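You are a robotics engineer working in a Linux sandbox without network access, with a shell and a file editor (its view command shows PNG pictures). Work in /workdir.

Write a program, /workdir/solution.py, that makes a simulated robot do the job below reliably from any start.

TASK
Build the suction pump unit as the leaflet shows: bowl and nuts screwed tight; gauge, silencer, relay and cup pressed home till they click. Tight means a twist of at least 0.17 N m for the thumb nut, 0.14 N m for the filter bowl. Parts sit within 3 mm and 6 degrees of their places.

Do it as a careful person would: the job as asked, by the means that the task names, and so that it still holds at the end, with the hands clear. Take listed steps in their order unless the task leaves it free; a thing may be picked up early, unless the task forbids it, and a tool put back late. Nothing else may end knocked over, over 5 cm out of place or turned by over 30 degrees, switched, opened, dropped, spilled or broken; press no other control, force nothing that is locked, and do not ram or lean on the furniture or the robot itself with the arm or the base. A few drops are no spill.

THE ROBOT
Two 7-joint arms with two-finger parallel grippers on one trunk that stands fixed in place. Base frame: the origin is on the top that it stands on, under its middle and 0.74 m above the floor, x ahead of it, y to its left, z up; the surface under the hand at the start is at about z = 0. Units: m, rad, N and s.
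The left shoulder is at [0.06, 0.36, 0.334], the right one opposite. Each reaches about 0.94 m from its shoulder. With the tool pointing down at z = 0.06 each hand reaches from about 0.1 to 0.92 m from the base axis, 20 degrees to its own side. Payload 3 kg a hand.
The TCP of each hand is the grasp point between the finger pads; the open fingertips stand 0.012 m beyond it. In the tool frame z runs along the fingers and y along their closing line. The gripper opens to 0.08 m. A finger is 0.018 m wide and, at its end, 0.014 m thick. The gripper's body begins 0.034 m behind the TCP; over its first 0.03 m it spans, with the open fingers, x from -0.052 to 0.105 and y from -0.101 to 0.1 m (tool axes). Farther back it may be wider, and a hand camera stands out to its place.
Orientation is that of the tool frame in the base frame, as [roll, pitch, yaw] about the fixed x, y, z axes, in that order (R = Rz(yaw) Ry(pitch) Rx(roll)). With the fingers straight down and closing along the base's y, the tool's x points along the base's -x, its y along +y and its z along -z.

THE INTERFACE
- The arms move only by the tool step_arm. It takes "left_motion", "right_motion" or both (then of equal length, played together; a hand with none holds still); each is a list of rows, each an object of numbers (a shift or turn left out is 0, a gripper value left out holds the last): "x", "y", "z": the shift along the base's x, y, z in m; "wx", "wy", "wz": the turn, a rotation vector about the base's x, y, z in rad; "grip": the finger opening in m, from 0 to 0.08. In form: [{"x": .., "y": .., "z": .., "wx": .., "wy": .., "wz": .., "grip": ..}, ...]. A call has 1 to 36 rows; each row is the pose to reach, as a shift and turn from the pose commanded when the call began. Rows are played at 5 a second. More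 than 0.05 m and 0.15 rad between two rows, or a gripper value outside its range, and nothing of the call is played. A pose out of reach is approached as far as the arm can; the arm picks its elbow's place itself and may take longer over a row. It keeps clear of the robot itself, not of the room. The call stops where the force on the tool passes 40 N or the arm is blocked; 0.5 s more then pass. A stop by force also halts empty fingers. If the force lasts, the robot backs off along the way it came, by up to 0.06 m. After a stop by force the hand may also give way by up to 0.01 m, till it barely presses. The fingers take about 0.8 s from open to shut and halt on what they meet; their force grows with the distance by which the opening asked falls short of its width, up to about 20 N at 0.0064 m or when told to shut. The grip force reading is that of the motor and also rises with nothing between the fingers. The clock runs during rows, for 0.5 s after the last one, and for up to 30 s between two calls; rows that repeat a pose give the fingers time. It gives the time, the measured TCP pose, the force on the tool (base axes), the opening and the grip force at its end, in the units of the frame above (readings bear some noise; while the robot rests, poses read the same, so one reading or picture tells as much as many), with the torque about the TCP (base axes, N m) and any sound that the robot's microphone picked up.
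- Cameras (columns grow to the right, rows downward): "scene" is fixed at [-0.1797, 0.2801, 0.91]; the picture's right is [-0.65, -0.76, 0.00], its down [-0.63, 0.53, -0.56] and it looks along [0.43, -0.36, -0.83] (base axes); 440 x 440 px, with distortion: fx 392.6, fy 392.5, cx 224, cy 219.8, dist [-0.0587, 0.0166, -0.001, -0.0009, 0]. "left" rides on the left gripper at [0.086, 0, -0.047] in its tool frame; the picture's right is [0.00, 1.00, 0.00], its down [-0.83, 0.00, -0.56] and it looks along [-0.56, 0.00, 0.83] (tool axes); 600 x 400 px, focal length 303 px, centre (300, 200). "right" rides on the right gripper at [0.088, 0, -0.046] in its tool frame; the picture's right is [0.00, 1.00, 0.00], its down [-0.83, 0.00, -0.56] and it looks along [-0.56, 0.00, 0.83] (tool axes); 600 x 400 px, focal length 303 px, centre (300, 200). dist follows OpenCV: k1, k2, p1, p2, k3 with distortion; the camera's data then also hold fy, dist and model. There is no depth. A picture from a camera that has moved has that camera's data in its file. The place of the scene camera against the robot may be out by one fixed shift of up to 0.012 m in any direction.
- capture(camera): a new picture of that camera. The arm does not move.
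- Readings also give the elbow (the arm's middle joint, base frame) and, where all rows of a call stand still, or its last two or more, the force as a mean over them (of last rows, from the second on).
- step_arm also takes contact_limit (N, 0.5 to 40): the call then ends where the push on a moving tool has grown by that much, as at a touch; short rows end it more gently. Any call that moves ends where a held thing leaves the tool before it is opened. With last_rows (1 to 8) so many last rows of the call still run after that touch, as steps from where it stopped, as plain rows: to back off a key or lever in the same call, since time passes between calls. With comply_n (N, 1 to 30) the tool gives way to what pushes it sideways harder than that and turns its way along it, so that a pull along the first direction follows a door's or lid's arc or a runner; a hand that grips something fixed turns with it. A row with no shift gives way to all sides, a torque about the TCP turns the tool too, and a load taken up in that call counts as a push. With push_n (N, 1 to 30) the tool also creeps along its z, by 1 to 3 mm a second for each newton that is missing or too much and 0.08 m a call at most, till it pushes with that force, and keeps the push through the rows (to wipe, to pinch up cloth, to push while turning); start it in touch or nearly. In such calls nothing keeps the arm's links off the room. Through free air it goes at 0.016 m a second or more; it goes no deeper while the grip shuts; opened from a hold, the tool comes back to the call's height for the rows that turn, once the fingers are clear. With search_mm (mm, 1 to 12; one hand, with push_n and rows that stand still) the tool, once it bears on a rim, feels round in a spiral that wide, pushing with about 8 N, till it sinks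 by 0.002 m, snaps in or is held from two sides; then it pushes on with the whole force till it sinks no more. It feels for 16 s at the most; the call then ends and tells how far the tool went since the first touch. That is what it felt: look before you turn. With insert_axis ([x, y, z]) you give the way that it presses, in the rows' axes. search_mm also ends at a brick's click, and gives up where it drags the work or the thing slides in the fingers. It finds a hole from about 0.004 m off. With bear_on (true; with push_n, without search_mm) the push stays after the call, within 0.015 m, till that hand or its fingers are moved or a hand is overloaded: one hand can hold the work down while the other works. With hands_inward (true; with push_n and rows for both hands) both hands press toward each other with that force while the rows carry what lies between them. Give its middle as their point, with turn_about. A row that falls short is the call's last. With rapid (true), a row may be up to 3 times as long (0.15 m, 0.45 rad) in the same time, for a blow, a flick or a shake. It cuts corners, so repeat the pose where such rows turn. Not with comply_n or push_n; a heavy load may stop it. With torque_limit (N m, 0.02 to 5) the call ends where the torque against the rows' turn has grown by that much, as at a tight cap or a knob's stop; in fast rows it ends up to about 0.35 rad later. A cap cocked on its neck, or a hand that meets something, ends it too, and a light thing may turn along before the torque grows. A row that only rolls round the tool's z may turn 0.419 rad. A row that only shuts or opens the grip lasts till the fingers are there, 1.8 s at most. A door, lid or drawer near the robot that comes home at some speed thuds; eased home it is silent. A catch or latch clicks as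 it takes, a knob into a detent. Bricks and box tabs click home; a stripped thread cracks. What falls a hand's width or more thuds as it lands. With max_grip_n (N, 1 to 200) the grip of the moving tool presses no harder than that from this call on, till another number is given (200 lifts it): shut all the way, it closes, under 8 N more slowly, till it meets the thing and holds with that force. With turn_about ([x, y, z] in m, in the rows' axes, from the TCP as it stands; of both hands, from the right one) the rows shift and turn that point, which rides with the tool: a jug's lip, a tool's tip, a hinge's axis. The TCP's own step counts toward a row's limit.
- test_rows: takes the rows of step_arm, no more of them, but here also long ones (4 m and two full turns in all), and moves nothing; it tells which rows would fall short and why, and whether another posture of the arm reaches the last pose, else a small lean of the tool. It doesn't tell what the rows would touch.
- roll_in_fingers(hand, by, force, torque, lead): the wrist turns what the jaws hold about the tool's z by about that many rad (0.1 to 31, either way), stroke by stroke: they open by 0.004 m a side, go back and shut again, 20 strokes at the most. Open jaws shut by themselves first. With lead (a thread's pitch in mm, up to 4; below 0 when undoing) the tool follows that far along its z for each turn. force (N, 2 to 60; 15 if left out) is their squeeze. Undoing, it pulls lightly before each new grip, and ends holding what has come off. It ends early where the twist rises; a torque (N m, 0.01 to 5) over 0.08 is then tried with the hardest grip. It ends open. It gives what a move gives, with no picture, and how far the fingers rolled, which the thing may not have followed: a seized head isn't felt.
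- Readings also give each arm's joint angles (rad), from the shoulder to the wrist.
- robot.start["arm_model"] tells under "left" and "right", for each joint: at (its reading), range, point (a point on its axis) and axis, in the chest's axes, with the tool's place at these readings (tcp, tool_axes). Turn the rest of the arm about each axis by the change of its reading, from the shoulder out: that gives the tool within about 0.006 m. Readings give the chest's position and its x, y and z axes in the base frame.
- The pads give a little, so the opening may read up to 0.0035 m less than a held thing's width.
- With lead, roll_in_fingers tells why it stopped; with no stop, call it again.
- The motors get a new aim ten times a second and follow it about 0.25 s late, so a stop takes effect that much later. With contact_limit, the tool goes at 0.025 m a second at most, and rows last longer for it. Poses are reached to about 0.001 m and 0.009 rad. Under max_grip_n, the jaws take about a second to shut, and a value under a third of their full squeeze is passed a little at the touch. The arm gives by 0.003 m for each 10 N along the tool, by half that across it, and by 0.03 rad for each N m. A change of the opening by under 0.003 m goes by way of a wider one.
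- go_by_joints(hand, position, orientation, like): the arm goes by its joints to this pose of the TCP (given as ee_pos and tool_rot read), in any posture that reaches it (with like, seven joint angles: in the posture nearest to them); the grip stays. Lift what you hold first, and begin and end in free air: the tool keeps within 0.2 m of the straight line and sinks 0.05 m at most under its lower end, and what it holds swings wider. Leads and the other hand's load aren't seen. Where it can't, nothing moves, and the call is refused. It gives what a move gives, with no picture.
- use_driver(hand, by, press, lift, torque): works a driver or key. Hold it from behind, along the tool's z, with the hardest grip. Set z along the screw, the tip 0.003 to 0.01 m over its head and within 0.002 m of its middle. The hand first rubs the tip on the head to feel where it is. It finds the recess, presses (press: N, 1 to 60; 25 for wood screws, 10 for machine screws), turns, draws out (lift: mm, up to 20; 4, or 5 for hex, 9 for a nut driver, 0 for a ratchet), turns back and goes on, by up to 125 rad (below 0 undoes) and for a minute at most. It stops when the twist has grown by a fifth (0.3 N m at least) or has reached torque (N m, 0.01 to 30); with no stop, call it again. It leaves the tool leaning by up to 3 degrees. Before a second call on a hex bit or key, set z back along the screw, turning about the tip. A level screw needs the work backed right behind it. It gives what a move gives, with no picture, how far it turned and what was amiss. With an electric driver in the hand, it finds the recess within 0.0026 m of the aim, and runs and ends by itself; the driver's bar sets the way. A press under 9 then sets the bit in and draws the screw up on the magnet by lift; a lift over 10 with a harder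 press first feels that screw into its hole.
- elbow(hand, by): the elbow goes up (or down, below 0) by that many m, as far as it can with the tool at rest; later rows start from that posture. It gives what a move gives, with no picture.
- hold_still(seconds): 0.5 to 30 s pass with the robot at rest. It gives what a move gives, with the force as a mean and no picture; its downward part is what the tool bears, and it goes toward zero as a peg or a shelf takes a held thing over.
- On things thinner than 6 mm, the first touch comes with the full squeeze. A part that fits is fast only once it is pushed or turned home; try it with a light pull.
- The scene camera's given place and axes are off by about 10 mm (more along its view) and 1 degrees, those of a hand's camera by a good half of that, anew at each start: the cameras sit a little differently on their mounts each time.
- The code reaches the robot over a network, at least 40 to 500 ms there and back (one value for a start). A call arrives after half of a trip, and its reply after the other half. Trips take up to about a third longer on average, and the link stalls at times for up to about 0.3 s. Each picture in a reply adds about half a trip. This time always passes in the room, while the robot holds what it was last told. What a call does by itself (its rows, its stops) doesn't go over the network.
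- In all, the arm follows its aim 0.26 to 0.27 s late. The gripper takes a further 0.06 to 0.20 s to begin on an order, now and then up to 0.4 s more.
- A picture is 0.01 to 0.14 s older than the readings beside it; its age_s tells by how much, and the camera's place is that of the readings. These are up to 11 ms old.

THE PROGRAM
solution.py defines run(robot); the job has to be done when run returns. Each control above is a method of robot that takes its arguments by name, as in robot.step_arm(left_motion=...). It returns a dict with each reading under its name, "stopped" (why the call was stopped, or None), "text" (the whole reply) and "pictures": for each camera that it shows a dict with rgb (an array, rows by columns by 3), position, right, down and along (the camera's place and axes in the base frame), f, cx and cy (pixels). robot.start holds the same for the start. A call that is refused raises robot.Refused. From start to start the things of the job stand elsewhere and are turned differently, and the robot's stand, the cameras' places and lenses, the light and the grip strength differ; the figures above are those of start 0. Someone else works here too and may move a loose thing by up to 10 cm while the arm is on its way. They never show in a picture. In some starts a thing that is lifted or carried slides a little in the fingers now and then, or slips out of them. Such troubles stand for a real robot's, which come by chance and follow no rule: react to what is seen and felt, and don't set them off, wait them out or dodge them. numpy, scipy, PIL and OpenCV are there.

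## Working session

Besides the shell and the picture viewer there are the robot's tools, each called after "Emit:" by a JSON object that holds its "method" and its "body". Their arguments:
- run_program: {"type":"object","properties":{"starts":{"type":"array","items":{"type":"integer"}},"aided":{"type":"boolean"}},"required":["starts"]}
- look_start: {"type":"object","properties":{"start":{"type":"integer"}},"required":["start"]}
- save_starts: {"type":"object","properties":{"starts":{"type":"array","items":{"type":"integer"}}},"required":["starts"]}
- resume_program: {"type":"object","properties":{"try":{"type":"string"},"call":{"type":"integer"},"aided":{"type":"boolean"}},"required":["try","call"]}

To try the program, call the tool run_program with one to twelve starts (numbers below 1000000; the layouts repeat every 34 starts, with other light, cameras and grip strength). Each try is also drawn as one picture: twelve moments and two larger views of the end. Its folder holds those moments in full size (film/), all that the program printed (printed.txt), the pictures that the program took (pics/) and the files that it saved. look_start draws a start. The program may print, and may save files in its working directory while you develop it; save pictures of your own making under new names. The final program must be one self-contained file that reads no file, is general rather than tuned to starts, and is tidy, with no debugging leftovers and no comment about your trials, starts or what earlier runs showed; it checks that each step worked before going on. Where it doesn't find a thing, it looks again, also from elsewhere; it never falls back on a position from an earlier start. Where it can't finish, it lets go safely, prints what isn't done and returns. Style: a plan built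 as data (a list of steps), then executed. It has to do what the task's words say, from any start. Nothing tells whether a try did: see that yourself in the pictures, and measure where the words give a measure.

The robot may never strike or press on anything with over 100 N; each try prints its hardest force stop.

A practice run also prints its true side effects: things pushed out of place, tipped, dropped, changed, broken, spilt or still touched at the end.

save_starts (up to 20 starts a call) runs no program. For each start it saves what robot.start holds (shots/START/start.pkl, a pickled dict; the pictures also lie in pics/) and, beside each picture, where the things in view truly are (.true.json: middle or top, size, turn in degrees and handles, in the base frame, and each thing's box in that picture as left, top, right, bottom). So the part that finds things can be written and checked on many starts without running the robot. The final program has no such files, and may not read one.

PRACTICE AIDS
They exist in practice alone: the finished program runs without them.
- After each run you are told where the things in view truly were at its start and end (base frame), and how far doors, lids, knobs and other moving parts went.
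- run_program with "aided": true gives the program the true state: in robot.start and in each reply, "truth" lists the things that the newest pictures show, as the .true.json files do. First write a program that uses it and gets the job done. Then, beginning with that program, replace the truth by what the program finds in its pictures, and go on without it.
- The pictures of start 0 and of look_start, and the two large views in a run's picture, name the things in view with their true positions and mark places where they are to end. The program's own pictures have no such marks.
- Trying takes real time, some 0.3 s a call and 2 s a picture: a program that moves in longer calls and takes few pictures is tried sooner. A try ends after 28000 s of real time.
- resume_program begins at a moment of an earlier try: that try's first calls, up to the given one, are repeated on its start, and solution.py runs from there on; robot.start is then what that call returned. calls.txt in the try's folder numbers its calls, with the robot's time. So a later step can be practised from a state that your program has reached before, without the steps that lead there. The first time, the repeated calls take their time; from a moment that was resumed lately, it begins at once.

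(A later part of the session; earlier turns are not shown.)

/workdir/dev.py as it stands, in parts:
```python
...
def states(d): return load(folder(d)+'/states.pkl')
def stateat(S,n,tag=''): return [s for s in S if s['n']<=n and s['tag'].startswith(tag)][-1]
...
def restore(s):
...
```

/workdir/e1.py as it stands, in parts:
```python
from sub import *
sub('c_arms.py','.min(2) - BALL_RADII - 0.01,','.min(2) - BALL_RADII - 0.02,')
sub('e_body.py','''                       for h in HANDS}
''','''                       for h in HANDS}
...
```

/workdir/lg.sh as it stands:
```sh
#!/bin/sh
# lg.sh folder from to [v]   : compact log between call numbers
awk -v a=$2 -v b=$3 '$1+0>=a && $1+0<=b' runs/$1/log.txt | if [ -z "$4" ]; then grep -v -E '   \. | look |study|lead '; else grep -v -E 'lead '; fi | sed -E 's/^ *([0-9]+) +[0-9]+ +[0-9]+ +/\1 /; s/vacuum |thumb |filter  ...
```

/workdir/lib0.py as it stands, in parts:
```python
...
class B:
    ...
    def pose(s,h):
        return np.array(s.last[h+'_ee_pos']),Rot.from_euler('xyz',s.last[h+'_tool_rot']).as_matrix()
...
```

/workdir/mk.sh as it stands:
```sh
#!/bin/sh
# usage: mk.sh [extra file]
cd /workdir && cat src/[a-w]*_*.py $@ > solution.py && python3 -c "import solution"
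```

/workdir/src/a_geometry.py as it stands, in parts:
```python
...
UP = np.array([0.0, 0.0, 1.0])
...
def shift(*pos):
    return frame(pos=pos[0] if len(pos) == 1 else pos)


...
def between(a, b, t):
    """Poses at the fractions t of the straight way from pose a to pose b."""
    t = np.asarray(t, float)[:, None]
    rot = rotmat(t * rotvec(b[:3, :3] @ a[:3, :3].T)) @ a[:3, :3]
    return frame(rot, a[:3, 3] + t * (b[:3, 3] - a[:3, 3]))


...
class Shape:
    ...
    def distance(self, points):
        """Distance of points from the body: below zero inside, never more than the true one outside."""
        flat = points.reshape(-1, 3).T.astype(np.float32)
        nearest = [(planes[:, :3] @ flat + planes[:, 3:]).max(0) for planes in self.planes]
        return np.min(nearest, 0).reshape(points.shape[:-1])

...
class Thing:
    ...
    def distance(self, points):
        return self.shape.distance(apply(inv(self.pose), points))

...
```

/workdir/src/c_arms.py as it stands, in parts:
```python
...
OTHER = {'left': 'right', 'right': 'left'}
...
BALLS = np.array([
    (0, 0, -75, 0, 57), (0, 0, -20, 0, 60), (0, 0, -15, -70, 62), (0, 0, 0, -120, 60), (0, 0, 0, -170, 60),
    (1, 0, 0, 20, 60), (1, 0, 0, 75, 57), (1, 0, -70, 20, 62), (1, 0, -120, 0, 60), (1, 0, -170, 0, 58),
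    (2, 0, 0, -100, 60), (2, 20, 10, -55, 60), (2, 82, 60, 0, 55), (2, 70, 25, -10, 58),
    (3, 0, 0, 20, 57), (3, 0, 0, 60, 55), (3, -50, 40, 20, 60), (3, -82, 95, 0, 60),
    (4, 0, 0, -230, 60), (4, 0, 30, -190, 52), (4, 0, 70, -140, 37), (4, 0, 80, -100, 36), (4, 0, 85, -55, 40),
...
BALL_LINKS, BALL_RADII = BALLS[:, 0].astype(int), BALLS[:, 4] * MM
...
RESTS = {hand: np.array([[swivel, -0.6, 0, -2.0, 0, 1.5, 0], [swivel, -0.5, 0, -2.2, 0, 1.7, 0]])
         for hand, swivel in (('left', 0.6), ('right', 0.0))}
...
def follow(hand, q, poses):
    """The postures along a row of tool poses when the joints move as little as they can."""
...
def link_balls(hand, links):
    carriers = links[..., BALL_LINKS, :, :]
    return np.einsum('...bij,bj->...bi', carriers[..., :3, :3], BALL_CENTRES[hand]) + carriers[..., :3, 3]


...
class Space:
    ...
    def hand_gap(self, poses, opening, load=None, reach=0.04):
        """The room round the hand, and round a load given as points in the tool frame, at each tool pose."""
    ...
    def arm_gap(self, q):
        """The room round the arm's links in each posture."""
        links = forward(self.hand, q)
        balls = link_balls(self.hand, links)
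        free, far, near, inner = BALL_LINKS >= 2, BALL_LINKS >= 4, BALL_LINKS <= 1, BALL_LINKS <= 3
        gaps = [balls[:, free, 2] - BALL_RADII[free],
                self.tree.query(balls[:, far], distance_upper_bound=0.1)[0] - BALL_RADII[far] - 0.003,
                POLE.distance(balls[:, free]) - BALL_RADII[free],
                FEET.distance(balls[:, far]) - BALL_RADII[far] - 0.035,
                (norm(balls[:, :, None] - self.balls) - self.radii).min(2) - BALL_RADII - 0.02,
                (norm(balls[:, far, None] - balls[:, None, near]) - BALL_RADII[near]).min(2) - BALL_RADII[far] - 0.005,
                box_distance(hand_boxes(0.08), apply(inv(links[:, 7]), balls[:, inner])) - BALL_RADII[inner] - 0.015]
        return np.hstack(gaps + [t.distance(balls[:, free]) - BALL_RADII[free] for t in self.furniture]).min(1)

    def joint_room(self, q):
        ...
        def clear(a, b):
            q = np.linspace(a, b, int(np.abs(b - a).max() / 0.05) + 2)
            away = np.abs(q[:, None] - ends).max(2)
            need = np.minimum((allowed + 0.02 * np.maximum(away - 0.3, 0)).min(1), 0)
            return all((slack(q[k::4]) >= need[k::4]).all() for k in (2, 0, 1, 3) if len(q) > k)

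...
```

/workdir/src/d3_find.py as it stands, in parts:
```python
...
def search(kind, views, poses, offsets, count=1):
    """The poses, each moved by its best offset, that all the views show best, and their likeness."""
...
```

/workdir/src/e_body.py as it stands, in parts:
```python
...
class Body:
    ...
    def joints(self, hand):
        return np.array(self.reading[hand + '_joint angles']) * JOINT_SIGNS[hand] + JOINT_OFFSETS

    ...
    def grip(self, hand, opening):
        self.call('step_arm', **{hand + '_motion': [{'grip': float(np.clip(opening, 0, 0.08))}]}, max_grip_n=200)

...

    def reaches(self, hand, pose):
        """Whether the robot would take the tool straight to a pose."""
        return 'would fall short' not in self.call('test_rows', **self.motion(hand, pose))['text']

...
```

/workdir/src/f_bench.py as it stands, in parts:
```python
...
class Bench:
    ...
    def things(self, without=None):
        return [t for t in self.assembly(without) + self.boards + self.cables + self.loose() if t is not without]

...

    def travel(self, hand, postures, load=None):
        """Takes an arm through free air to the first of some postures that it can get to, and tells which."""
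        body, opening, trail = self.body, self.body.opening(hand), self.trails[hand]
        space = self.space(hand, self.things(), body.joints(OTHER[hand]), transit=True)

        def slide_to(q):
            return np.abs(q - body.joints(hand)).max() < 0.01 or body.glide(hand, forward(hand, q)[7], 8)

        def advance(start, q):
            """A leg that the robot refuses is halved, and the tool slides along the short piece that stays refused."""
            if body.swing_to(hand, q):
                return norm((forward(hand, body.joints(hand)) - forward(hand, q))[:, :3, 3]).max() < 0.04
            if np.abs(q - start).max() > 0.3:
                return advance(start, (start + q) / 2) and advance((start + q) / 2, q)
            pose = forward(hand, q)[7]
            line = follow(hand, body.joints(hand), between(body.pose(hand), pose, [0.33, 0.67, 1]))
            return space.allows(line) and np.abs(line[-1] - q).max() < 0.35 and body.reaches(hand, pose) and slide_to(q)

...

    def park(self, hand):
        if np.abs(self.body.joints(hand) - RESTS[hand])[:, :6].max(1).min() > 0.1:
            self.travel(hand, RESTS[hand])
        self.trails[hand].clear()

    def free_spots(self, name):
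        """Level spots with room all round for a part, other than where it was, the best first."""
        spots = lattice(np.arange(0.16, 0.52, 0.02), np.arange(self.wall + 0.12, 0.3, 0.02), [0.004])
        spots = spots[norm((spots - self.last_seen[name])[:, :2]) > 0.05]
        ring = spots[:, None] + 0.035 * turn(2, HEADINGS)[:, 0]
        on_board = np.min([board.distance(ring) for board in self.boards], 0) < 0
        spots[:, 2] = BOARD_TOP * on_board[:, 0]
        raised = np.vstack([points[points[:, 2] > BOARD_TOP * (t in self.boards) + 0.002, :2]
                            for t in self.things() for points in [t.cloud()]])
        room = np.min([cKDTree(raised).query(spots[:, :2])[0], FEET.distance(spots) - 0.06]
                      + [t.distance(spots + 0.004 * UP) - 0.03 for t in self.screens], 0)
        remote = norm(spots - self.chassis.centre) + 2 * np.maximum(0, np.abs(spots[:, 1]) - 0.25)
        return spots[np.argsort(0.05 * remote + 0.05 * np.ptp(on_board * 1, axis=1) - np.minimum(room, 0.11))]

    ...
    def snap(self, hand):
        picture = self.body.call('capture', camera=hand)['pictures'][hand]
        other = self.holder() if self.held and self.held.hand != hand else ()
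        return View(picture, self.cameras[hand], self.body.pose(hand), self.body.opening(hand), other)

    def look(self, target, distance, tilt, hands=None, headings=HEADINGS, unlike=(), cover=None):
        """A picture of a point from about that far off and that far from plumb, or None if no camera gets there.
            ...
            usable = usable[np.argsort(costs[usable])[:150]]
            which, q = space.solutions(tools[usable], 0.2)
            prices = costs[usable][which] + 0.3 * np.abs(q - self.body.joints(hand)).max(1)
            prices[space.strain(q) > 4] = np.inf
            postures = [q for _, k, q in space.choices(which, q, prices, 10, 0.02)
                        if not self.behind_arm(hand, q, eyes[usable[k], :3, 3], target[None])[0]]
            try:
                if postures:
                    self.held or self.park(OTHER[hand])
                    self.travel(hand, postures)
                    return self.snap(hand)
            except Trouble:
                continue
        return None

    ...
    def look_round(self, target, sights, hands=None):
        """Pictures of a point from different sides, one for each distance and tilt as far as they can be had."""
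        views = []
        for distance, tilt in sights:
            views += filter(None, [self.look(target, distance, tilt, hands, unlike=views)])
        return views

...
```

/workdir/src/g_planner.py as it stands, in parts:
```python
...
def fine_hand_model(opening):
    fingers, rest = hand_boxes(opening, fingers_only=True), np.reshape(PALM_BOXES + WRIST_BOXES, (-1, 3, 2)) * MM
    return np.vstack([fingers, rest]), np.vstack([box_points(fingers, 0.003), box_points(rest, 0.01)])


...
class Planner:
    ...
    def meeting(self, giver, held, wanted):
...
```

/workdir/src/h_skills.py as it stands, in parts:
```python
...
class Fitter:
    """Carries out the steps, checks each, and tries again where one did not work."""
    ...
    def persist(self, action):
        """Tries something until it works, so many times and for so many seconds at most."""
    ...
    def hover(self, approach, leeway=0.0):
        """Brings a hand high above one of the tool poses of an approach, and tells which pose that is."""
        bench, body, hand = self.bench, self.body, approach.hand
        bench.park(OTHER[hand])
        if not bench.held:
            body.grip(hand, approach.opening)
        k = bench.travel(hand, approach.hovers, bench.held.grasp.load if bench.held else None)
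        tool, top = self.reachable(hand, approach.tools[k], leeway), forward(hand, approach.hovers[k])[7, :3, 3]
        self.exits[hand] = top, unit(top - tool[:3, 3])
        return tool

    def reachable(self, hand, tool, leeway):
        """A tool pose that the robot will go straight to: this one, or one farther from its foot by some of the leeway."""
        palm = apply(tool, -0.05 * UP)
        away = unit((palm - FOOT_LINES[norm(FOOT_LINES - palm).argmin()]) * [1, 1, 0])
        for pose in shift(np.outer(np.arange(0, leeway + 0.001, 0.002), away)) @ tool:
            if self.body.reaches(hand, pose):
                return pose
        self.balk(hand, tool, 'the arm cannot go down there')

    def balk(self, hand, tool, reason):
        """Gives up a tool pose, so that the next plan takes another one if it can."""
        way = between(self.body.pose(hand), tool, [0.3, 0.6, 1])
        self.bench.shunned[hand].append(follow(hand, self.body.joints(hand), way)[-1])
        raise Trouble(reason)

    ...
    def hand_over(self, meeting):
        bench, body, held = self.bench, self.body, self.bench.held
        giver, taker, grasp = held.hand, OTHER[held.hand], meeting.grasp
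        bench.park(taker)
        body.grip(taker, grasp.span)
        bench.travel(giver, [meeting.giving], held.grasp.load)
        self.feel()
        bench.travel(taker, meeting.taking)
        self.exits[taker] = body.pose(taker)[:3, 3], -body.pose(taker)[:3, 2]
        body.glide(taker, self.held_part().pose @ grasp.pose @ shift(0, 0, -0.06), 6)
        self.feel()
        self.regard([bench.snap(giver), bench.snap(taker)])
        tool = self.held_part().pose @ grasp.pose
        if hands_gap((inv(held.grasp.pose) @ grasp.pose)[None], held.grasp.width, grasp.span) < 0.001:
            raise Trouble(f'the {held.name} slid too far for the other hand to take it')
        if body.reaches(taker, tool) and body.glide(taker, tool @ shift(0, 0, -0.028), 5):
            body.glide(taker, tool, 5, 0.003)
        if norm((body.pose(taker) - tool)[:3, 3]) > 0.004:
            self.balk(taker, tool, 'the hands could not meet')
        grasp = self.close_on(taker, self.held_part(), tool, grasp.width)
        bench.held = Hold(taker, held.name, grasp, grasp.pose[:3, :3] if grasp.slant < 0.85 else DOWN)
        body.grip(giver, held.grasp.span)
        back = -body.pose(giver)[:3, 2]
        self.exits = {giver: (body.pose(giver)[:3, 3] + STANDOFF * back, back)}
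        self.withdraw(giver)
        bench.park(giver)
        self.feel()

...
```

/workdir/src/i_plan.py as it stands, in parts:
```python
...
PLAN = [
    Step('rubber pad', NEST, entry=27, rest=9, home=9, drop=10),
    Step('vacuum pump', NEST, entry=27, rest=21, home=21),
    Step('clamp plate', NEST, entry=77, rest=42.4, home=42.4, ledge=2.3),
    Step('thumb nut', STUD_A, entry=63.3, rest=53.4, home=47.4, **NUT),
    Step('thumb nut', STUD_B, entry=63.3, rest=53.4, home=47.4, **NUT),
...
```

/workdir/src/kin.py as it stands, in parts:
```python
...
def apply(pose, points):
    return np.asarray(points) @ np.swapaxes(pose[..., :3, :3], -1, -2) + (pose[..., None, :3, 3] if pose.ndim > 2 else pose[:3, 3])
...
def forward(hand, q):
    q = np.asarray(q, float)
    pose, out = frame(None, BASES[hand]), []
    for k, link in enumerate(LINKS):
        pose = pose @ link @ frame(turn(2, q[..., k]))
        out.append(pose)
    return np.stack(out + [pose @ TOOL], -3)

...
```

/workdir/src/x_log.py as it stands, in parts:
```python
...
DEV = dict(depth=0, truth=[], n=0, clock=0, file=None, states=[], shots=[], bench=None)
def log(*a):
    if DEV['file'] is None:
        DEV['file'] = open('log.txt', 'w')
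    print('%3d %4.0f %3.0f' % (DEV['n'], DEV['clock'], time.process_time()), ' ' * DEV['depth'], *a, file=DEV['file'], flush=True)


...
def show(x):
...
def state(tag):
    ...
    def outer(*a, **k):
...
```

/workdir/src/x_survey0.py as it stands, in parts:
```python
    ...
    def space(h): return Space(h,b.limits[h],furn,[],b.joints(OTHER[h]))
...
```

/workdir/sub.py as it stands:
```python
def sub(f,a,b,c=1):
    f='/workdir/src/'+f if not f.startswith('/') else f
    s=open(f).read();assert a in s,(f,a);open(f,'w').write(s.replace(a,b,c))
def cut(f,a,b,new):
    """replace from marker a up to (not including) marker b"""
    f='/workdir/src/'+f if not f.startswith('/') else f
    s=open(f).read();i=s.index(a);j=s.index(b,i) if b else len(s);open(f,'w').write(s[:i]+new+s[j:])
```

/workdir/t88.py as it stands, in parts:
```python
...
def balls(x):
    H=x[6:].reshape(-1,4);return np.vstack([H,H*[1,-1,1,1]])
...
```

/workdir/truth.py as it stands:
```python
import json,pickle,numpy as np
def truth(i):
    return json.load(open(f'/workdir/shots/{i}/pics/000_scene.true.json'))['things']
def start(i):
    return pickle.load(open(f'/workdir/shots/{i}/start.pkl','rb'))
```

```bash
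cd /workdir && W=250 ./lg.sh 035_start443 528 541; echo; W=170 ./lg.sh 035_start453 848 881; echo; grep -E "!!" runs/035_start447/log.txt | grep -v travel | sed -E 's/^ *([0-9]+) +[0-9]+ +[0-9]+ +/\1 /' | cut -c1-170; grep -E "carry_out" runs/035_start447/log.txt | cut -c1-60 | tr '\n' ';'
```

```text
529 = (<silencer [426 -541 7] t89 y-3 err[0.3 -0.3 -0.6]>)
529 = <silencer [426 -541 7] t89 y-3 err[0.3 -0.3 -0.6]>
529 best None = None
529 make_room <silencer [426 -541 7] t89 y-3 err[0.3 -0.3 -0.6]> [316.4 -136.9 19.0]
529 snatching  = r:None t11 c3.4
529 pick <silencer [426 -541 7] t89 y-3 err[0.3 -0.3 -0.6]> r:None t11 c3.4
538 !! pick  the hand met something on its way down
538 .. make_room  the hand met something on its way down
539 find silencer
539 examine <silencer [426 -541 7] t89 y-3 err[0.3 -0.3 -0.6]>

848 regard (view#848, view#846) = 0.00365
848 in hand was <relay [197 -213 120] t0 y-95 err[0.1 -0.2 4.5]> now <relay [197 -213 117] t1 y-95 err[0.1 0.1 1.1]>
848 refit_chassis (view#848, view#846) (<relay [197 -213 117] t1 y-95 err[0.1 0.1 1.1]>) = 0.0002787
848 = False
848 best hold left g1/32.3/w25 = (l:g1/32.3/w25 t1 c0.7)
848 insert relay l:g1/32.3/w25 t1 c0.7
855 regard (view#855, view#853) = 0.0009216
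855 in hand was <relay [197 -213 121] t0 y175 err[-0.2 -0.3 1.8]> now <relay [196 -213 120] t0 y175 err[-0.5 -0.3 1.0]>
855 refit_chassis (view#855, view#853) (<relay [196 -213 120] t0 y175 err[-0.5 -0.3 1.0]>) = 0.001293
859 measure relay left
865 refit_chassis (view#860, view#865) = 0.001185
865 SITS at 18.9 <relay [197 -213 35] t0 y175 err[-0.2 0.2 -0.3]> <chassis [298 -180 41] t0 y175 err[-0.3 -0.2 -0.2]>
865 = True
865 press relay
875 measure relay left
880 refit_chassis (view#876, view#880) = 0.0004524
880 SITS at 19.7 <relay [197 -213 35] t0 y175 err[0.1 -0.1 0.5]> <chassis [298 -180 41] t0 y175 err[-0.0 -0.4 -0.2]>
880 set_down 
881 END

112 !! feel  the vacuum pump slipped out of the fingers
140 !! feel  the vacuum pump slipped out of the fingers
476 !! pick  the vacuum pump is no longer where it was
652 !! pick  the hand met something on its way down
785 !! feel  the filter element slipped out of the fingers
1049 !! feel  the bronze silencer slipped out of the fingers
 52   85  20  carry_out rubber pad; 88  174  24  carry_out vacuum pump;530  988 160  carry_out clamp plate;561 1048 163  carry_out thumb nut;638 1224 168  carry_out thumb nut;728 1422 178  carry_out valve coil;767 1501 186  carry_out filter element;846 1658 204  carry_out thumb nut;944 1880 210  carry_out filter bowl;1022 2048 219  carry_out bronze silencer;1095 2199 238  carry_out vacuum gauge;1148 2298 245  carry_out suction cup;1182 2361 248  carry_out relay;
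```

```bash
cd /workdir && W=250 ./lg.sh 035_start443 530 539 v | head -8; echo; W=200 ./lg.sh 035_start453 856 875 v | grep " \. "; echo; W=150 ./lg.sh 035_start447 88 530 | sed -E 's/\(\[.*\]\)//' | grep -v -E "^[0-9]+ = \(\)" | head -120
```

```text
530 . r grip 32.0 > [486.5 -490.8 158.9] F [ 1. -0.  0.] o31.5 g0   
533 . r rows3 [-0.0 -49.7 0.2] lim8 > [427.3 -541.8 120.8] F [-0. -0.  0.] o31.5 g0   
537 . r rows5 [-1.1 -0.3 -81.1] lim6 > [424.8 -542.9 39.0] F [0. 0. 0.] o31.5 g0  ['the right wrist leant on something, up to 8 N'] 
538 . r rows9 [1.5 0.8 -24.3] lim4 > [425.1 -542.3 37.7] F [ 1. -1. -1.] o31.5 g0 STOP row 3 (right hand): the arm was blocked
538 !! pick  the hand met something on its way down
538 .. make_room  the hand met something on its way down
539 . r rows5 [-0.3 -0.0 82.7] lim10 > [423.8 -541.8 119.3] F [0. 0. 0.] o31.5 g0   
539 find silencer

856 . l rows4 [0.1 0.5 -74.0] lim5 > [196.9 -212.5 63.3] F [ 0.  1. -0.] o25.3 g33   
857 . l rows10 [0.1 -0.3 -13.9] lim4 > [197.1 -213.1 53.0] F [-1.  0. -2.] o25.3 g33 STOP row 10 (left hand): the force on the tool changed by as much as was asked
858 . l grip 32.5 > [197.5 -213.3 53.9] F [-0. -0. -0.] o32.0 g0  ['heard: pop'] 
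859 . l rows5 [-0.0 0.0 83.4] lim10 > [197.2 -213.0 137.9] F [ 1.  0. -0.] o32.0 g0   
868 . l grip 2.0 > [358.7 564.7 590.9] F [-0.  0. -0.] o2.1 g0   
872 . l rows3 [0.0 -0.0 -57.5] lim5 > [197.4 -213.0 67.6] F [-0.  0.  1.] o2.1 g0   
873 . l rows18 [-0.6 0.2 -17.2] lim30 > [196.8 -213.4 63.5] F [-0. -0.  1.] o2.0 g0 STOP row 18 (left hand): the force on the tool changed by as much as was asked
874 . l rows4 [-0.0 0.0 61.5] lim10 > [197.1 -212.3 125.0] F [-1.  0.  0.] o2.1 g0   
875 . l grip 60.0 > [197.1 -212.4 124.8] F [-0. -0.  0.] o59.8 g0   

88 refit_chassis (view#84, view#88) = 0.000641
88 SITS at 9.0 <pad [286 -124 15] t0 y-91 err[0.3 0.8 0.0]> <chassis [243 -174 41] t0 y-91 err[-0.5 0.4 -0.2]>
88 = True
88 carry_out pump
88 find pump
88 examine <pump [132 225 33] t1 y65 err[-0.0 -3.5 3.4]>
95 = (<pump [131 229 30] t0 y65 err[-0.6 -0.2 -0.2]>)
95 = <pump [131 229 30] t0 y65 err[-0.6 -0.2 -0.2]>
95 best None = (r:g30/43.9/w28 t30 c1.1, r:g30/43.9/w28 t30 c1.7)
95 pick <pump [131 229 30] t0 y65 err[-0.6 -0.2 -0.2]> r:g30/43.9/w28 t30 c1.1
106 close_on right <pump [131 229 30] t0 y155 err[-0.6 0.2 -0.1]> [131.9 228.9 44.0] 0.0278 = g30/43.2/w28
107 best hold right g30/43.2/w28 = (r:g30/43.2/w28 t30 c1.7)
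107 insert pump r:g30/43.2/w28 t30 c1.7
108 DEVIATED [ 0.03  0.12  0.03 -0.04  0.04 -0.11  0.05] [ 0.32 -0.35  0.3   2.57  0.39  1.38 -2.71]
108 !! travel right ([ 0.326 -0.071  0.336 -2.666  0.405  2.134 -2.769], [ 0.863 -0.069 -0.206 -2.669  0.365  2.148 -2.737], [-0.086 -0.09   0.752 -2.
108 .. insert  stopped (right hand): the held thing left the tool
108 best hold right g30/43.2/w28 = (r:g30/43.2/w28 t30 c1.7)
108 insert pump r:g30/43.2/w28 t30 c1.7
112 !! feel  the pump slipped out of the fingers
112 .. insert  the pump slipped out of the fingers
112 find pump
112 examine <pump [327 -282 25] t109 y-91 err[154.1 -334.3 7.5] T101>
116 examine <pump [167 98 24] t92 y-47 err[-6.1 46.5 5.9] T101>
123 = (<pump [172 90 25] t80 y90 err[-0.6 37.6 6.6] T101>)
123 = <pump [172 90 25] t80 y90 err[-0.6 37.6 6.6] T101>
123 best None = (r:g75/10.3/w40 t5 c0.6, pass>g0/44.0/w28 c0.6, l:g0/44.0/w28 t0 c0.5)
123 pick <pump [172 90 25] t80 y90 err[-0.6 37.6 6.6] T101> r:g75/10.3/w40 t5 c0.6
134 close_on right <pump [173 90 25] t80 y90 err[-0.1 38.0 6.6] T101> [173.1 70.6 22.3] 0.0398 = g75/9.8/w40
135 best hold right g75/9.8/w40 = (pass>g0/44.0/w28 c0.6, l:g0/44.0/w28 t0 c0.5)
135 hand_over pass>g0/44.0/w28 c0.6
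137 !! travel right  array stopped (right hand): the held thing left the tool
137 .. hand_over  stopped (right hand): the held thing left the tool
137 best hold right g75/9.8/w40 = (pass>g0/44.0/w28 c0.6, l:g0/44.0/w28 t0 c0.5)
137 hand_over pass>g0/44.0/w28 c0.6
140 !! feel  the pump slipped out of the fingers
140 .. hand_over  the pump slipped out of the fingers
140 find pump
140 examine <pump [336 -284 25] t105 y-84 err[137.3 -377.1 7.3] T100>
144 examine <pump [201 58 24] t90 y0 err[1.8 -35.0 5.9] T100>
154 examine <pump [202 91 24] t97 y118 err[2.7 -2.1 5.8] T100>
160 examine <pump [210 -35 26] t108 y87 err[10.9 -127.7 8.0] T100>
170 examine <pump [451 -180 25] t110 y140 err[251.8 -272.8 7.2] T100>
174 examine <pump [477 -441 38] t16 y1 err[277.6 -533.8 20.1] T100>
181 examine <pump [536 197 24] t88 y74 err[336.9 104.4 5.9] T100>
188 examine <pump [363 -241 24] t114 y-1 err[164.4 -333.9 6.3] T100>
196 examine <pump [195 -76 26] t108 y-78 err[-4.0 -168.8 7.5] T100>
200 examine <pump [202 19 24] t90 y176 err[3.0 -74.3 5.9] T100>
208 examine <pump [343 -289 23] t94 y-88 err[144.2 -382.1 5.5] T100>
213 examine <pump [44 -59 24] t91 y116 err[-155.3 -151.8 5.9] T100>
221 examine <pump [235 -57 25] t108 y28 err[36.2 -149.9 7.5] T100>
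225 examine <pump [16 65 24] t90 y-35 err[-183.3 -28.2 6.2] T100>
233 examine <pump [314 -196 24] t87 y177 err[115.3 -289.3 6.0] T100>
239 examine <pump [209 59 24] t88 y-21 err[9.6 -33.7 6.1] T100>
249 examine <pump [183 127 24] t82 y109 err[-15.8 34.2 5.9] T100>
256 = (<pump [183 127 24] t81 y116 err[-15.7 34.0 6.0] T100>)
256 examine <pump [142 -410 26] t110 y30 err[-56.7 -503.3 7.6] T100>
265 examine <pump [62 -74 26] t110 y-17 err[-137.0 -167.1 7.7] T100>
271 examine <pump [208 -113 26] t111 y171 err[8.8 -205.7 7.5] T100>
279 examine <pump [188 -212 26] t111 y-2 err[-11.0 -305.3 7.5] T100>
283 examine <pump [590 202 25] t111 y-18 err[391.0 108.9 7.4] T100>
292 examine <pump [-3 214 24] t90 y-101 err[-202.3 120.5 5.8] T100>
301 examine <pump [316 -63 24] t87 y-61 err[116.7 -155.9 5.9] T100>
314 examine <pump [149 -20 26] t108 y147 err[-49.9 -113.0 7.7] T100>
321 examine <pump [292 -72 23] t90 y-154 err[93.0 -164.6 5.0] T100>
327 examine <pump [185 -271 26] t107 y-5 err[-14.3 -363.8 7.5] T100>
331 examine <pump [-83 -103 25] t109 y-27 err[-282.4 -195.9 7.5] T100>
331 !! travel right ([ 1.585 -0.111  0.745 -2.736 -0.409  2.31  -1.598], [ 2.328 -0.044 -0.059 -2.812 -0.512  2.451 -1.998], [ 2.187 -0.124  0.187 -2.
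339 !! travel right ([ 1.16  -0.151  1.136 -2.7    0.025  2.252  1.202], [ 0.872  0.081  1.297 -2.708 -0.315  2.329  1.402], [ 1.182 -0.098  1.123 -2.
339 !! travel left ([ 0.006 -0.696 -2.068 -2.269 -0.384  2.362 -0.227], [-0.123 -0.679 -1.962 -2.259 -0.295  2.227  0.173], [-0.325 -0.652 -1.777 -2.3
342 examine <pump [233 -128 24] t90 y54 err[33.9 -221.1 6.0] T100>
348 examine <pump [7 -76 25] t110 y-21 err[-192.0 -168.6 7.4] T100>
355 examine <pump [-49 -58 26] t111 y-37 err[-248.2 -151.4 7.6] T100>
355 !! travel right ([ 2.255 -0.139 -0.061 -2.8   -0.457  2.351  1.002], [ 1.069 -0.377  1.247 -2.819  0.089  2.417  0.602], [ 0.968 -0.545  1.411 -2.
364 !! travel right ([ 0.868 -0.546  1.393 -2.611  0.419  2.061  0.802], [ 2.499 -0.152 -0.123 -2.734 -0.421  2.201  1.602], [ 1.454 -0.198  0.904 -2.
367 examine <pump [86 87 23] t93 y175 err[-113.4 -6.1 5.5] T100>
377 examine <pump [-60 205 26] t108 y-4 err[-259.5 111.6 7.7] T100>
378 !! travel left ([-1.367 -0.568 -0.98  -2.808 -0.556  1.878 -0.827], [-1.772 -0.395 -0.543 -2.83  -0.333  1.984 -1.027], [-1.074 -0.666 -1.3   -2.8
387 !! travel left ([-1.563 -0.473 -0.827 -2.834 -0.476  2.029 -1.427], [-1.276 -0.699 -1.142 -2.806 -0.709  1.88  -1.227], [-2.38  -0.349  0.108 -2.8
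393 examine <pump [480 -462 32] t1 y62 err[281.1 -555.3 14.5] T100>
404 examine <pump [127 254 25] t114 y-53 err[-72.4 161.4 7.4] T100>
409 examine <pump [426 -233 24] t90 y102 err[227.4 -325.6 5.6] T100>
420 examine <pump [254 -79 24] t90 y101 err[55.1 -171.7 5.9] T100>
424 examine <pump [458 -474 25] t111 y89 err[259.2 -567.3 7.1] T100>
433 examine <pump [505 -455 33] t0 y77 err[305.5 -547.7 14.8] T100>
439 examine <pump [201 -309 25] t111 y-98 err[1.9 -402.2 7.4] T100>
447 examine <pump [413 -281 26] t111 y-92 err[214.2 -374.3 7.7] T100>
452 examine <pump [341 -135 25] t110 y-59 err[142.0 -228.0 7.2] T100>
456 !! travel right  the right arm found no way
461 examine <pump [176 140 26] t108 y-63 err[-22.5 47.3 7.6] T100>
465 = (<pump [183 127 24] t82 y116 err[-15.7 33.8 6.1] T100>)
465 examine <pump [200 93 18] t98 y115 err[0.6 -0.2 0.4]>
469 = (<pump [200 93 18] t99 y26 err[0.6 -0.1 0.2]>)
469 = <pump [200 93 18] t99 y26 err[0.6 -0.1 0.2]>
469 best None = (r:g105/8.2/w40 t6 c0.2, pass>g0/44.0/w28 c0.6, l:g0/44.0/w28 t0 c0.5)
469 pick <pump [200 93 18] t99 y26 err[0.6 -0.1 0.2]> r:g105/8.2/w40 t6 c0.2
476 !! pick  the pump is no longer where it was
477 find pump
477 examine <pump [21 69 24] t90 y-146 err[-178.0 -23.9 5.9] T100>
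484 examine <pump [201 89 25] t93 y171 err[2.2 -4.4 6.5] T100>
488 = (<pump [200 93 19] t98 y114 err[0.6 0.1 0.8]>)
488 = <pump [200 93 19] t98 y114 err[0.6 0.1 0.8]>
488 best None = (r:g105/8.2/w40 t7 c0.2, pass>g0/44.0/w28 c0.6, l:g0/44.0/w28 t0 c0.5)
488 pick <pump [200 93 19] t98 y114 err[0.6 0.1 0.8]> r:g105/8.2/w40 t7 c0.2
498 close_on right <pump [200 93 19] t98 y-66 err[0.6 0.1 0.8]> [190.8 111.4 28.7] 0.0398 = g105/8.2/w40
499 best hold right g105/8.2/w40 = (pass>g0/44.0/w28 c0.6, l:g0/44.0/w28 t0 c0.5)
499 hand_over pass>g0/44.0/w28 c0.6
508 regard (view#507, view#508) = 0.0007229
508 in hand was <pump [366 17 235] t37 y-39 err[0.2 0.3 0.7]> now <pump [366 17 234] t38 y-38 err[0.2 0.1 0.3]>
512 close_on left <pump [366 17 234] t38 y-38 err[0.2 0.1 0.3]> [366.7 25.8 245.6] 0.0278 = g0/44.0/w28
515 best hold left g0/44.0/w28 = (l:g0/44.0/w28 t0 c0.5)
515 insert pump l:g0/44.0/w28 t0 c0.5
521 regard (view#521, view#519) = 0.001991
521 in hand was <pump [286 -125 134] t0 y-91 err[0.3 -0.6 0.4]> now <pump [286 -125 136] t1 y-91 err[0.4 -0.5 1.7]>
521 refit_chassis (view#521, view#519) (<pump [286 -125 136] t1 y-91 err[0.4 -0.5 1.7]>) = 0.0002853
525 measure pump left
530 refit_chassis (view#526, view#530) = 0.0002583
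530 SITS at 21.0 <pump [287 -124 51] t0 y-91 err[-0.3 0.5 -0.2]> <chassis [244 -174 41] t0 y-91 err[-0.1 0.2 -0.2]>
530 = True
530 carry_out plate
530 find plate
```

```bash
cd /workdir && python3 - <<'EOF'
import glob,re,collections
C=collections.Counter();rows=[]
for f in sorted(glob.glob('keep/0[23][3-9]_*/log.txt')+glob.glob('keep/030_*/log.txt')):
    part=None;seq=[]
    for l in list(open(f))+[' carry_out end']:
        m=re.search(r'carry_out (.*)',l)
        if m and '..' not in l and '!!' not in l:
            if part in('bronze silencer','vacuum gauge','suction cup','relay'): C[(part,' '.join(seq))]+=1
            elif any('thud' not in s for s in seq): C[(part,' '.join(seq))]+=1
            part=m[1].strip();seq=[]
        if re.search(r' press \w',l) and '..' not in l and '!!' not in l: seq.append('PRESS')
        m=re.search(r"heard: ([\w ,]+)",l)
        if m and m[1]!='thud':
            w=re.search(r'\. [lr] (\w+?)\d* .*?(lim\d+)?(?: >|>)',l)
            lim=re.search(r'lim(\d+)',l)
            seq.append('%s@%s'%(m[1],lim[1] if lim else w[1] if w else '?'))
for k,v in sorted(C.items(),key=lambda kv:(str(kv[0][0]),-kv[1])): print(v,k)
EOF
cat > t114.py <<'EOF'
from dev import *
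S=states('035_start443');s=stateat(S,539);b=restore(s);body=b.body
q=body.joints('right');print(s['n'],q,b.wall)
T=body.pose('right');L=follow('right',q,shift(np.outer([.02,.05,.08,.1],-UP))@T)
sp=b.space('right',b.things(),body.joints('left'))
print(T[:3,:3]);print('arm',sp.arm_gap(L)*1e3,'hand',sp.hand_gap(forward('right',L)[:,7],.032)*1e3)
B=link_balls('right',forward('right',L[2]))
for t in sp.furniture:
    d=t.distance(B)-BALL_RADII;k=d.argmin();P=apply(forward('right',L[2])[7],fine_hand_model(.032)[1]);e=t.distance(P)
    print(t.name,BALLS[k],(d[k]*1e3).round(1),B[k],'| hand',(e.min()*1e3).round(1),fine_hand_model(.032)[1][e.argmin()]*1e3)
print([(t['name'],t['centre'],t.get('yaw')) for t in s['truth'] if t['name']=='leaflet'],b.furniture[0].centre,np.degrees(np.arctan2(*b.furniture[0].pose[1::-1,0])))
EOF
python3 t114.py; grep WALL runs/035_start443/log.txt | cut -c1-200
```

```text
31 ('bronze silencer', 'snap@10 PRESS')
8 ('bronze silencer', 'snap@4 PRESS')
6 ('bronze silencer', '')
3 ('bronze silencer', 'snap@6')
2 ('bronze silencer', 'snap@rows')
2 ('bronze silencer', 'snap@18 PRESS')
2 ('bronze silencer', 'snap@grope PRESS')
1 ('bronze silencer', 'snap@10')
1 ('bronze silencer', 'snap@4 pop@grip PRESS')
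27 ('relay', 'snap@4 PRESS')
8 ('relay', 'snap@grope PRESS')
3 ('relay', 'snap@rows')
3 ('relay', '')
3 ('relay', 'snap@10 PRESS')
2 ('relay', 'snap@4')
2 ('relay', 'snap@18 PRESS')
1 ('relay', 'snap@5')
1 ('relay', 'snap@4 pop@grip PRESS snap@30')
18 ('suction cup', 'snap@10 PRESS')
9 ('suction cup', 'snap@grope PRESS')
9 ('suction cup', 'snap@18 PRESS')
5 ('suction cup', 'snap@grip PRESS')
4 ('suction cup', 'snap@10')
2 ('suction cup', '')
1 ('suction cup', 'snap@15')
1 ('suction cup', 'snap@rows')
1 ('suction cup', 'snap@10 pop@grip PRESS')
23 ('vacuum gauge', 'snap@10 PRESS')
12 ('vacuum gauge', 'snap@4 PRESS')
6 ('vacuum gauge', 'snap@grope PRESS')
5 ('vacuum gauge', '')
2 ('vacuum gauge', 'snap@rows')
2 ('vacuum gauge', 'snap@4')
1 ('vacuum gauge', 'snap@6')
1 ('vacuum gauge', 'snap@18 PRESS')
539 [-0.487  0.026  0.003 -2.733 -0.52   2.81   1.573] -0.5890000000000783
[[-0.003  1.     0.006]
 [ 0.983  0.004 -0.186]
 [-0.186  0.005 -0.983]]
arm [21.327  9.85  -1.598 -8.589] hand [1.834 1.834 1.834 1.834]
fence [ 5.  0.  0.  5. 52.] -1.6 [ 0.342 -0.539  0.249] | hand 3.8 [-52. -19. -42.]
stand [  6.   0. -65.  88.  20.] 129.7 [ 0.488 -0.519  0.157] | hand 70.4 [ 23. 102. -34.]
panel [ 1.  0.  0. 75. 57.] 459.4 [ 0.09  -0.291  0.334] | hand 649.4 [107.  15. -72.]
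fence [  6.   0. -65.  88.  20.] 274.1 [ 0.488 -0.519  0.157] | hand 256.5 [-23. 102. -34.]
[('leaflet', [0.645, -0.212, 0.154], -84.0)] [ 0.649 -0.218  0.156] -84.73621754626028
 49   96  17  WALL -0.589 <chassis [275 -190 41] t0 y8 err[-0.2 0.2 -0.2]> <stand [649 -218 156] t0 y-85> <panel [525 456 52] t0 y0> <board [335 -395 14] t0 y-90> <board [355 73 10] t0 y-89>
```

```bash
cd /workdir && python3 - <<'EOF'
from sub import *
sub('c_arms.py',"""self.radii).min(2) - BALL_RADII - 0.02,""","""self.radii).min(2) - BALL_RADII - 0.02 * free,""")
sub('c_arms.py',"""        return np.hstack(gaps + [t.distance(balls[:, free]) - BALL_RADII[free] for t in self.furniture]).min(1)
""","""        return np.minimum(np.hstack(gaps).min(1), self.furniture_gap(balls))

    def furniture_gap(self, balls):
        free = BALL_LINKS >= 2
        return np.hstack([t.distance(balls[:, free]) - BALL_RADII[free] for t in self.furniture]).min(1)
""")
sub('h_skills.py',"""            if self.body.reaches(hand, pose):
                return pose
""","""            balls = link_balls(hand, forward(hand, self.body.line_to(hand, pose)))
            if self.bench.space(hand, []).furniture_gap(balls).min() > 0.002 and self.body.reaches(hand, pose):
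                return pose
""")
sub('h_skills.py',"""        way = between(self.body.pose(hand), tool, [0.3, 0.6, 1])
        self.bench.shunned[hand].append(follow(hand, self.body.joints(hand), way)[-1])
""","""        self.bench.shunned[hand].append(self.body.line_to(hand, tool)[-1])
""")
sub('e_body.py',"""    def reaches(self, hand, pose):""",'''    def line_to(self, hand, pose):
        """The postures that the arm will pass if the tool goes straight to a pose."""
        return follow(hand, self.joints(hand), between(self.pose(hand), pose, [0.33, 0.67, 1]))

    def reaches(self, hand, pose):''')
sub('f_bench.py',"""            line = follow(hand, body.joints(hand), between(body.pose(hand), pose, [0.33, 0.67, 1]))
""","""            line = body.line_to(hand, pose)
""")
sub('f_bench.py',"""    def travel(self, hand, postures, load=None):""","""    def travel(self, hand, postures):""")
sub('f_bench.py',"""        space = self.space(hand, self.things(), body.joints(OTHER[hand]), transit=True)

        def slide_to""","""        space = self.space(hand, self.things(), body.joints(OTHER[hand]), transit=True)
        load = self.held.grasp.load if self.held and self.held.hand == hand else None

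        def slide_to""")
cut('f_bench.py','    def park(self, hand):','    def free_spots','''    def rest(self, hand):
        if np.abs(self.body.joints(hand) - RESTS[hand])[:, :6].max(1).min() > 0.1:
            self.travel(hand, RESTS[hand])
        self.trails[hand].clear()

    def park(self, hand):
        """Takes an arm to its rest, and the other one first if that is in the way."""
        try:
            self.rest(hand)
        except Trouble:
            self.rest(OTHER[hand])
            self.rest(hand)

''')
sub('f_bench.py',"""        self.park(OTHER[hand])
        return [self.snap(hand)]""","""        self.rest(OTHER[hand])
        return [self.snap(hand)]""")
sub('h_skills.py',"bench.travel(hand, approach.hovers, bench.held.grasp.load if bench.held else None)","bench.travel(hand, approach.hovers)")
sub('h_skills.py',"bench.travel(giver, [meeting.giving], held.grasp.load)","bench.travel(giver, [meeting.giving])")
EOF
grep -n "travel(\|park(" src/[a-w]*_*.py | cut -c1-140
cat > src/x_exp11.py <<'EOF'


def run(robot):
    log(list(robot.start))
    F = Fitter(robot, [s.part for s in PLAN]); b = F.bench; body = F.body
    body.grip('right', .06)
    F.persist(b.survey)
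    t = [t for t in DEV['truth'] if t['name'] == 'vacuum pump']
    c = np.array([.2, .093, .018])
    for d in ((0, 0, 0), (-.016, .034, .006), (0.01, -.034, .006), (.03, .02, 0)):
        state('look')
        log('PAIR', show(b.look_round(c + d, [(0.16, 0.58)] * 2)))
        log('PAIR', show(b.look_round(c + d, [(0.16, 0.58)] * 2, ['left'])))
    for dist, tilt in ((0.28, 0.1), (0.24, 0.55)):
        for d in ((0, 0, 0), (.08, .05, 0), (0, -.1, 0)):
            log('FAR', show(b.look(c + d, dist, tilt)))
    state('end')
EOF
./mk.sh src/x_log.py src/x_exp11.py; grep -E "study.*pump" runs/035_start447/log.txt | awk '{print $1, $0}' | grep -E "= \(0\.(2[5-9]|[3-9])" | sed -E 's/^([0-9]+) .* = /\1 /' | cut -c1-110
```

```text
src/f_bench.py:73:    def travel(self, hand, postures):
src/f_bench.py:112:            self.travel(hand, RESTS[hand])
src/f_bench.py:115:    def park(self, hand):
src/f_bench.py:176:                    self.held or self.park(OTHER[hand])
src/f_bench.py:177:                    self.travel(hand, postures)
src/f_bench.py:231:        self.park('left')
src/h_skills.py:146:        bench.park(OTHER[hand])
src/h_skills.py:149:        k = bench.travel(hand, approach.hovers)
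src/h_skills.py:281:        bench.park(taker)
src/h_skills.py:283:        bench.travel(giver, [meeting.giving])
src/h_skills.py:285:        bench.travel(taker, meeting.taking)
src/h_skills.py:303:        bench.park(giver)
95 (0.6592, <vacuum pump [131 229 30] t0 y65 err[-0.6 -0.2 -0.2]>)
123 (0.3396, <vacuum pump [172 90 25] t80 y90 err[-0.6 37.6 6.6] T101>)
160 (0.2866, <vacuum pump [199 93 18] t99 y116 err[0.4 0.3 0.4]>)
245 (0.3136, <vacuum pump [183 127 24] t82 y109 err[-15.8 34.2 5.9] T100>)
256 (0.3401, <vacuum pump [183 127 24] t81 y116 err[-15.7 34.0 6.0] T100>)
256 (0.3804, <vacuum pump [199 92 20] t96 y25 err[-0.3 -1.4 1.9] T100>)
321 (0.2602, <vacuum pump [200 93 19] t99 y25 err[0.6 0.4 0.5]>)
465 (0.5571, <vacuum pump [200 93 18] t98 y115 err[0.6 -0.2 0.4]>)
465 (0.332, <vacuum pump [183 127 24] t82 y116 err[-15.7 33.8 6.1] T100>)
469 (0.3737, <vacuum pump [200 93 18] t99 y26 err[0.6 -0.1 0.2]>)
488 (0.375, <vacuum pump [200 93 19] t98 y114 err[0.6 0.1 0.8]>)
```

Emit:
{"method": "resume_program", "body": {"try": "035_start447", "call": 140, "aided": true}}

```text
start 447: the program crashed; ended at 285 s after 0 calls; force stops 0; side effects: none; picture: runs/036_start447/film.png
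truly, at the start (base frame, m): pump chassis middle [0.243, -0.174, 0.041], turned -91.0 degrees; rubber pad middle [0.213, -0.009, 0.013], turned 56.0 degrees; vacuum pump middle [0.132, 0.229, 0.03], turned -25.0 degrees; clamp plate middle [0.43, 0.08, 0.023], turned -90.0 degrees; filter element middle [0.403, -0.237, 0.015], turned 71.0 degrees; valve coil middle [0.492, -0.446, 0.015], turned -168.0 degrees; thumb nut middle [0.331, 0.163, 0.015], turned 161.0 degrees; thumb nut middle [0.38, -0.004, 0.015], turned -174.0 degrees; thumb nut middle [0.121, 0.001, 0.007], turned 97.0 degrees; filter bowl middle [0.43, -0.504, 0.017], turned -8.0 degrees; vacuum gauge middle [0.444, -0.17, 0.021], turned 120.0 degrees; bronze silencer middle [0.298, -0.517, 0.022], turned -14.0 degrees; relay middle [0.318, 0.102, 0.024], turned -31.0 degrees; suction cup middle [0.365, -0.373, 0.022], turned -78.0 degrees; leaflet middle [0.643, -0.07, 0.154], turned -84.0 degrees; large parts board middle [0.345, 0.08, 0.01], turned -90.0 degrees
truly, at the end (base frame, m): pump chassis middle [0.244, -0.174, 0.041], turned -91.0 degrees; rubber pad middle [0.286, -0.125, 0.015], turned -2.0 degrees; vacuum pump middle [0.223, 0.113, 0.038], turned -11.0 degrees; clamp plate middle [0.43, 0.08, 0.023], turned -90.0 degrees; filter element middle [0.403, -0.237, 0.015], turned 71.0 degrees; valve coil middle [0.492, -0.446, 0.015], turned -168.0 degrees; thumb nut middle [0.331, 0.163, 0.015], turned 161.0 degrees; thumb nut middle [0.38, -0.004, 0.015], turned -174.0 degrees; thumb nut middle [0.121, 0.001, 0.007], turned 97.0 degrees; filter bowl middle [0.43, -0.504, 0.017], turned -8.0 degrees; vacuum gauge middle [0.444, -0.17, 0.021], turned 120.0 degrees; bronze silencer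 middle [0.298, -0.517, 0.022], turned -14.0 degrees; relay middle [0.318, 0.102, 0.024], turned -31.0 degrees; suction cup middle [0.365, -0.373, 0.022], turned -78.0 degrees; leaflet middle [0.643, -0.07, 0.154], turned -84.0 degrees; large parts board middle [0.345, 0.08, 0.01], turned -90.0 degrees
Traceback (most recent call last):
  File "solution.py", line 2815, in run
    F = Fitter(robot, [s.part for s in PLAN]); b = F.bench; body = F.body
  File "solution.py", line 2191, in __init__
    self.bench = Bench(self.body, parts)
                 ~~~~~^^^^^^^^^^^^^^^^^^
  File "solution.py", line 2752, in logged_init
    plain_init(self, *a)
    ~~~~~~~~~~^^^^^^^^^^
  File "solution.py", line 1399, in __init__
    self.cameras = {h: Camera(h, inv(body.pose(h)) @ given_pose(body.reading['pictures'][h])) for h in HANDS}
                                                                ~~~~~~~~~~~~~~~~~~~~~~~~^^^
KeyError: 'right'
```

```bash
cd /workdir && grep -h -E "study.*pump.* = " keep/0[23][5790]_*/log.txt | grep -E "= \(0\.(2[3-9]|3)" | sed -E 's/^ *([0-9]+) .* = /\1 /' | cut -c1-110 | sort -k2 | head -40; grep -l -E "= \(0\.[3-9].*<vacuum pump .* t(9|10)[0-9] y[-0-9]+ err\[-?[01]\.. -?[01]\.. -?[01]\..\]>" keep/*/log.txt; ls keep/030_start244/pics | wc -l; ls keep/019_start46/pics | wc -l
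```

```text
452 (0.2317, <vacuum pump [190 -265 39] t109 y-137 err[-163.3 -145.4 -12.2] T0>)
108 (0.2321, <vacuum pump [146 235 36] t108 y-2 err[-19.1 -34.1 6.2] T0>)
331 (0.2322, <vacuum pump [193 -171 36] t110 y-101 err[-5.6 -264.1 18.1] T100>)
826 (0.2327, <vacuum pump [460 -453 36] t109 y-138 err[112.2 -239.3 -15.0] T0>)
112 (0.2353, <vacuum pump [60 -456 27] t89 y-91 err[-264.3 -307.6 -10.6] T0>)
90 (0.2371, <vacuum pump [102 203 40] t110 y-92 err[-15.3 -35.1 9.8] T0>)
134 (0.2371, <vacuum pump [66 276 24] t110 y-39 err[-144.3 140.0 -14.3] T0>)
777 (0.238, <vacuum pump [535 -342 32] t89 y179 err[184.8 -222.8 -18.8] T0>)
118 (0.2387, <vacuum pump [181 -659 35] t109 y-82 err[-174.9 -493.6 -2.7] T0>)
579 (0.2398, <vacuum pump [206 -389 28] t116 y-17 err[-153.0 -317.0 -22.6] T0>)
609 (0.2399, <vacuum pump [167 -516 40] t112 y-130 err[-191.7 -203.3 -10.8] T0>)
325 (0.242, <vacuum pump [50 -440 24] t90 y-62 err[-301.9 -221.9 -27.4] T0>)
336 (0.2491, <vacuum pump [516 -57 19] t90 y90 err[159.7 11.1 -32.2] T0>)
104 (0.2586, <vacuum pump [129 233 38] t0 y103 err[11.3 -4.6 7.8]>)
321 (0.2602, <vacuum pump [200 93 19] t99 y25 err[0.6 0.4 0.5]>)
336 (0.2662, <vacuum pump [217 -347 49] t109 y77 err[20.1 -441.2 15.5] T10>)
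489 (0.2663, <vacuum pump [44 -466 37] t110 y-145 err[-327.5 -91.0 -13.8] T0>)
104 (0.2676, <vacuum pump [120 224 38] t0 y102 err[2.1 -13.9 7.8]>)
292 (0.2677, <vacuum pump [59 297 20] t91 y-100 err[23.7 87.7 -9.6] T0>)
624 (0.2728, <vacuum pump [67 279 34] t14 y155 err[-148.4 430.9 -16.6] T0>)
91 (0.2813, <vacuum pump [104 208 36] t110 y-92 err[-12.7 -30.1 5.9] T0>)
619 (0.2818, <vacuum pump [66 268 38] t0 y150 err[-148.6 420.5 -13.2]>)
360 (0.285, <vacuum pump [100 -426 31] t90 y-48 err[-252.1 -308.1 -19.6] T0>)
160 (0.2866, <vacuum pump [199 93 18] t99 y116 err[0.4 0.3 0.4]>)
245 (0.3136, <vacuum pump [183 127 24] t82 y109 err[-15.8 34.2 5.9] T100>)
465 (0.332, <vacuum pump [183 127 24] t82 y116 err[-15.7 33.8 6.1] T100>)
93 (0.3348, <vacuum pump [77 -74 30] t0 y57 err[0.1 0.1 -0.2]>)
55 (0.3382, <vacuum pump [366 37 39] t0 y26 err[0.1 0.2 0.6]>)
123 (0.3396, <vacuum pump [172 90 25] t80 y90 err[-0.6 37.6 6.6] T101>)
256 (0.3401, <vacuum pump [183 127 24] t81 y116 err[-15.7 34.0 6.0] T100>)
58 (0.3517, <vacuum pump [107 8 35] t12 y-121 err[-0.0 0.8 1.4]>)
92 (0.3572, <vacuum pump [106 8 35] t11 y-118 err[-0.6 0.7 1.3]>)
469 (0.3737, <vacuum pump [200 93 18] t99 y26 err[0.6 -0.1 0.2]>)
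488 (0.375, <vacuum pump [200 93 19] t98 y114 err[0.6 0.1 0.8]>)
256 (0.3804, <vacuum pump [199 92 20] t96 y25 err[-0.3 -1.4 1.9] T100>)
70 (0.3806, <vacuum pump [77 -74 30] t0 y57 err[-0.1 0.3 -0.3]>)
101 (0.3912, <vacuum pump [417 111 30] t0 y80 err[0.7 -0.7 -0.3]>)
keep/035_start447/log.txt
170
92
```

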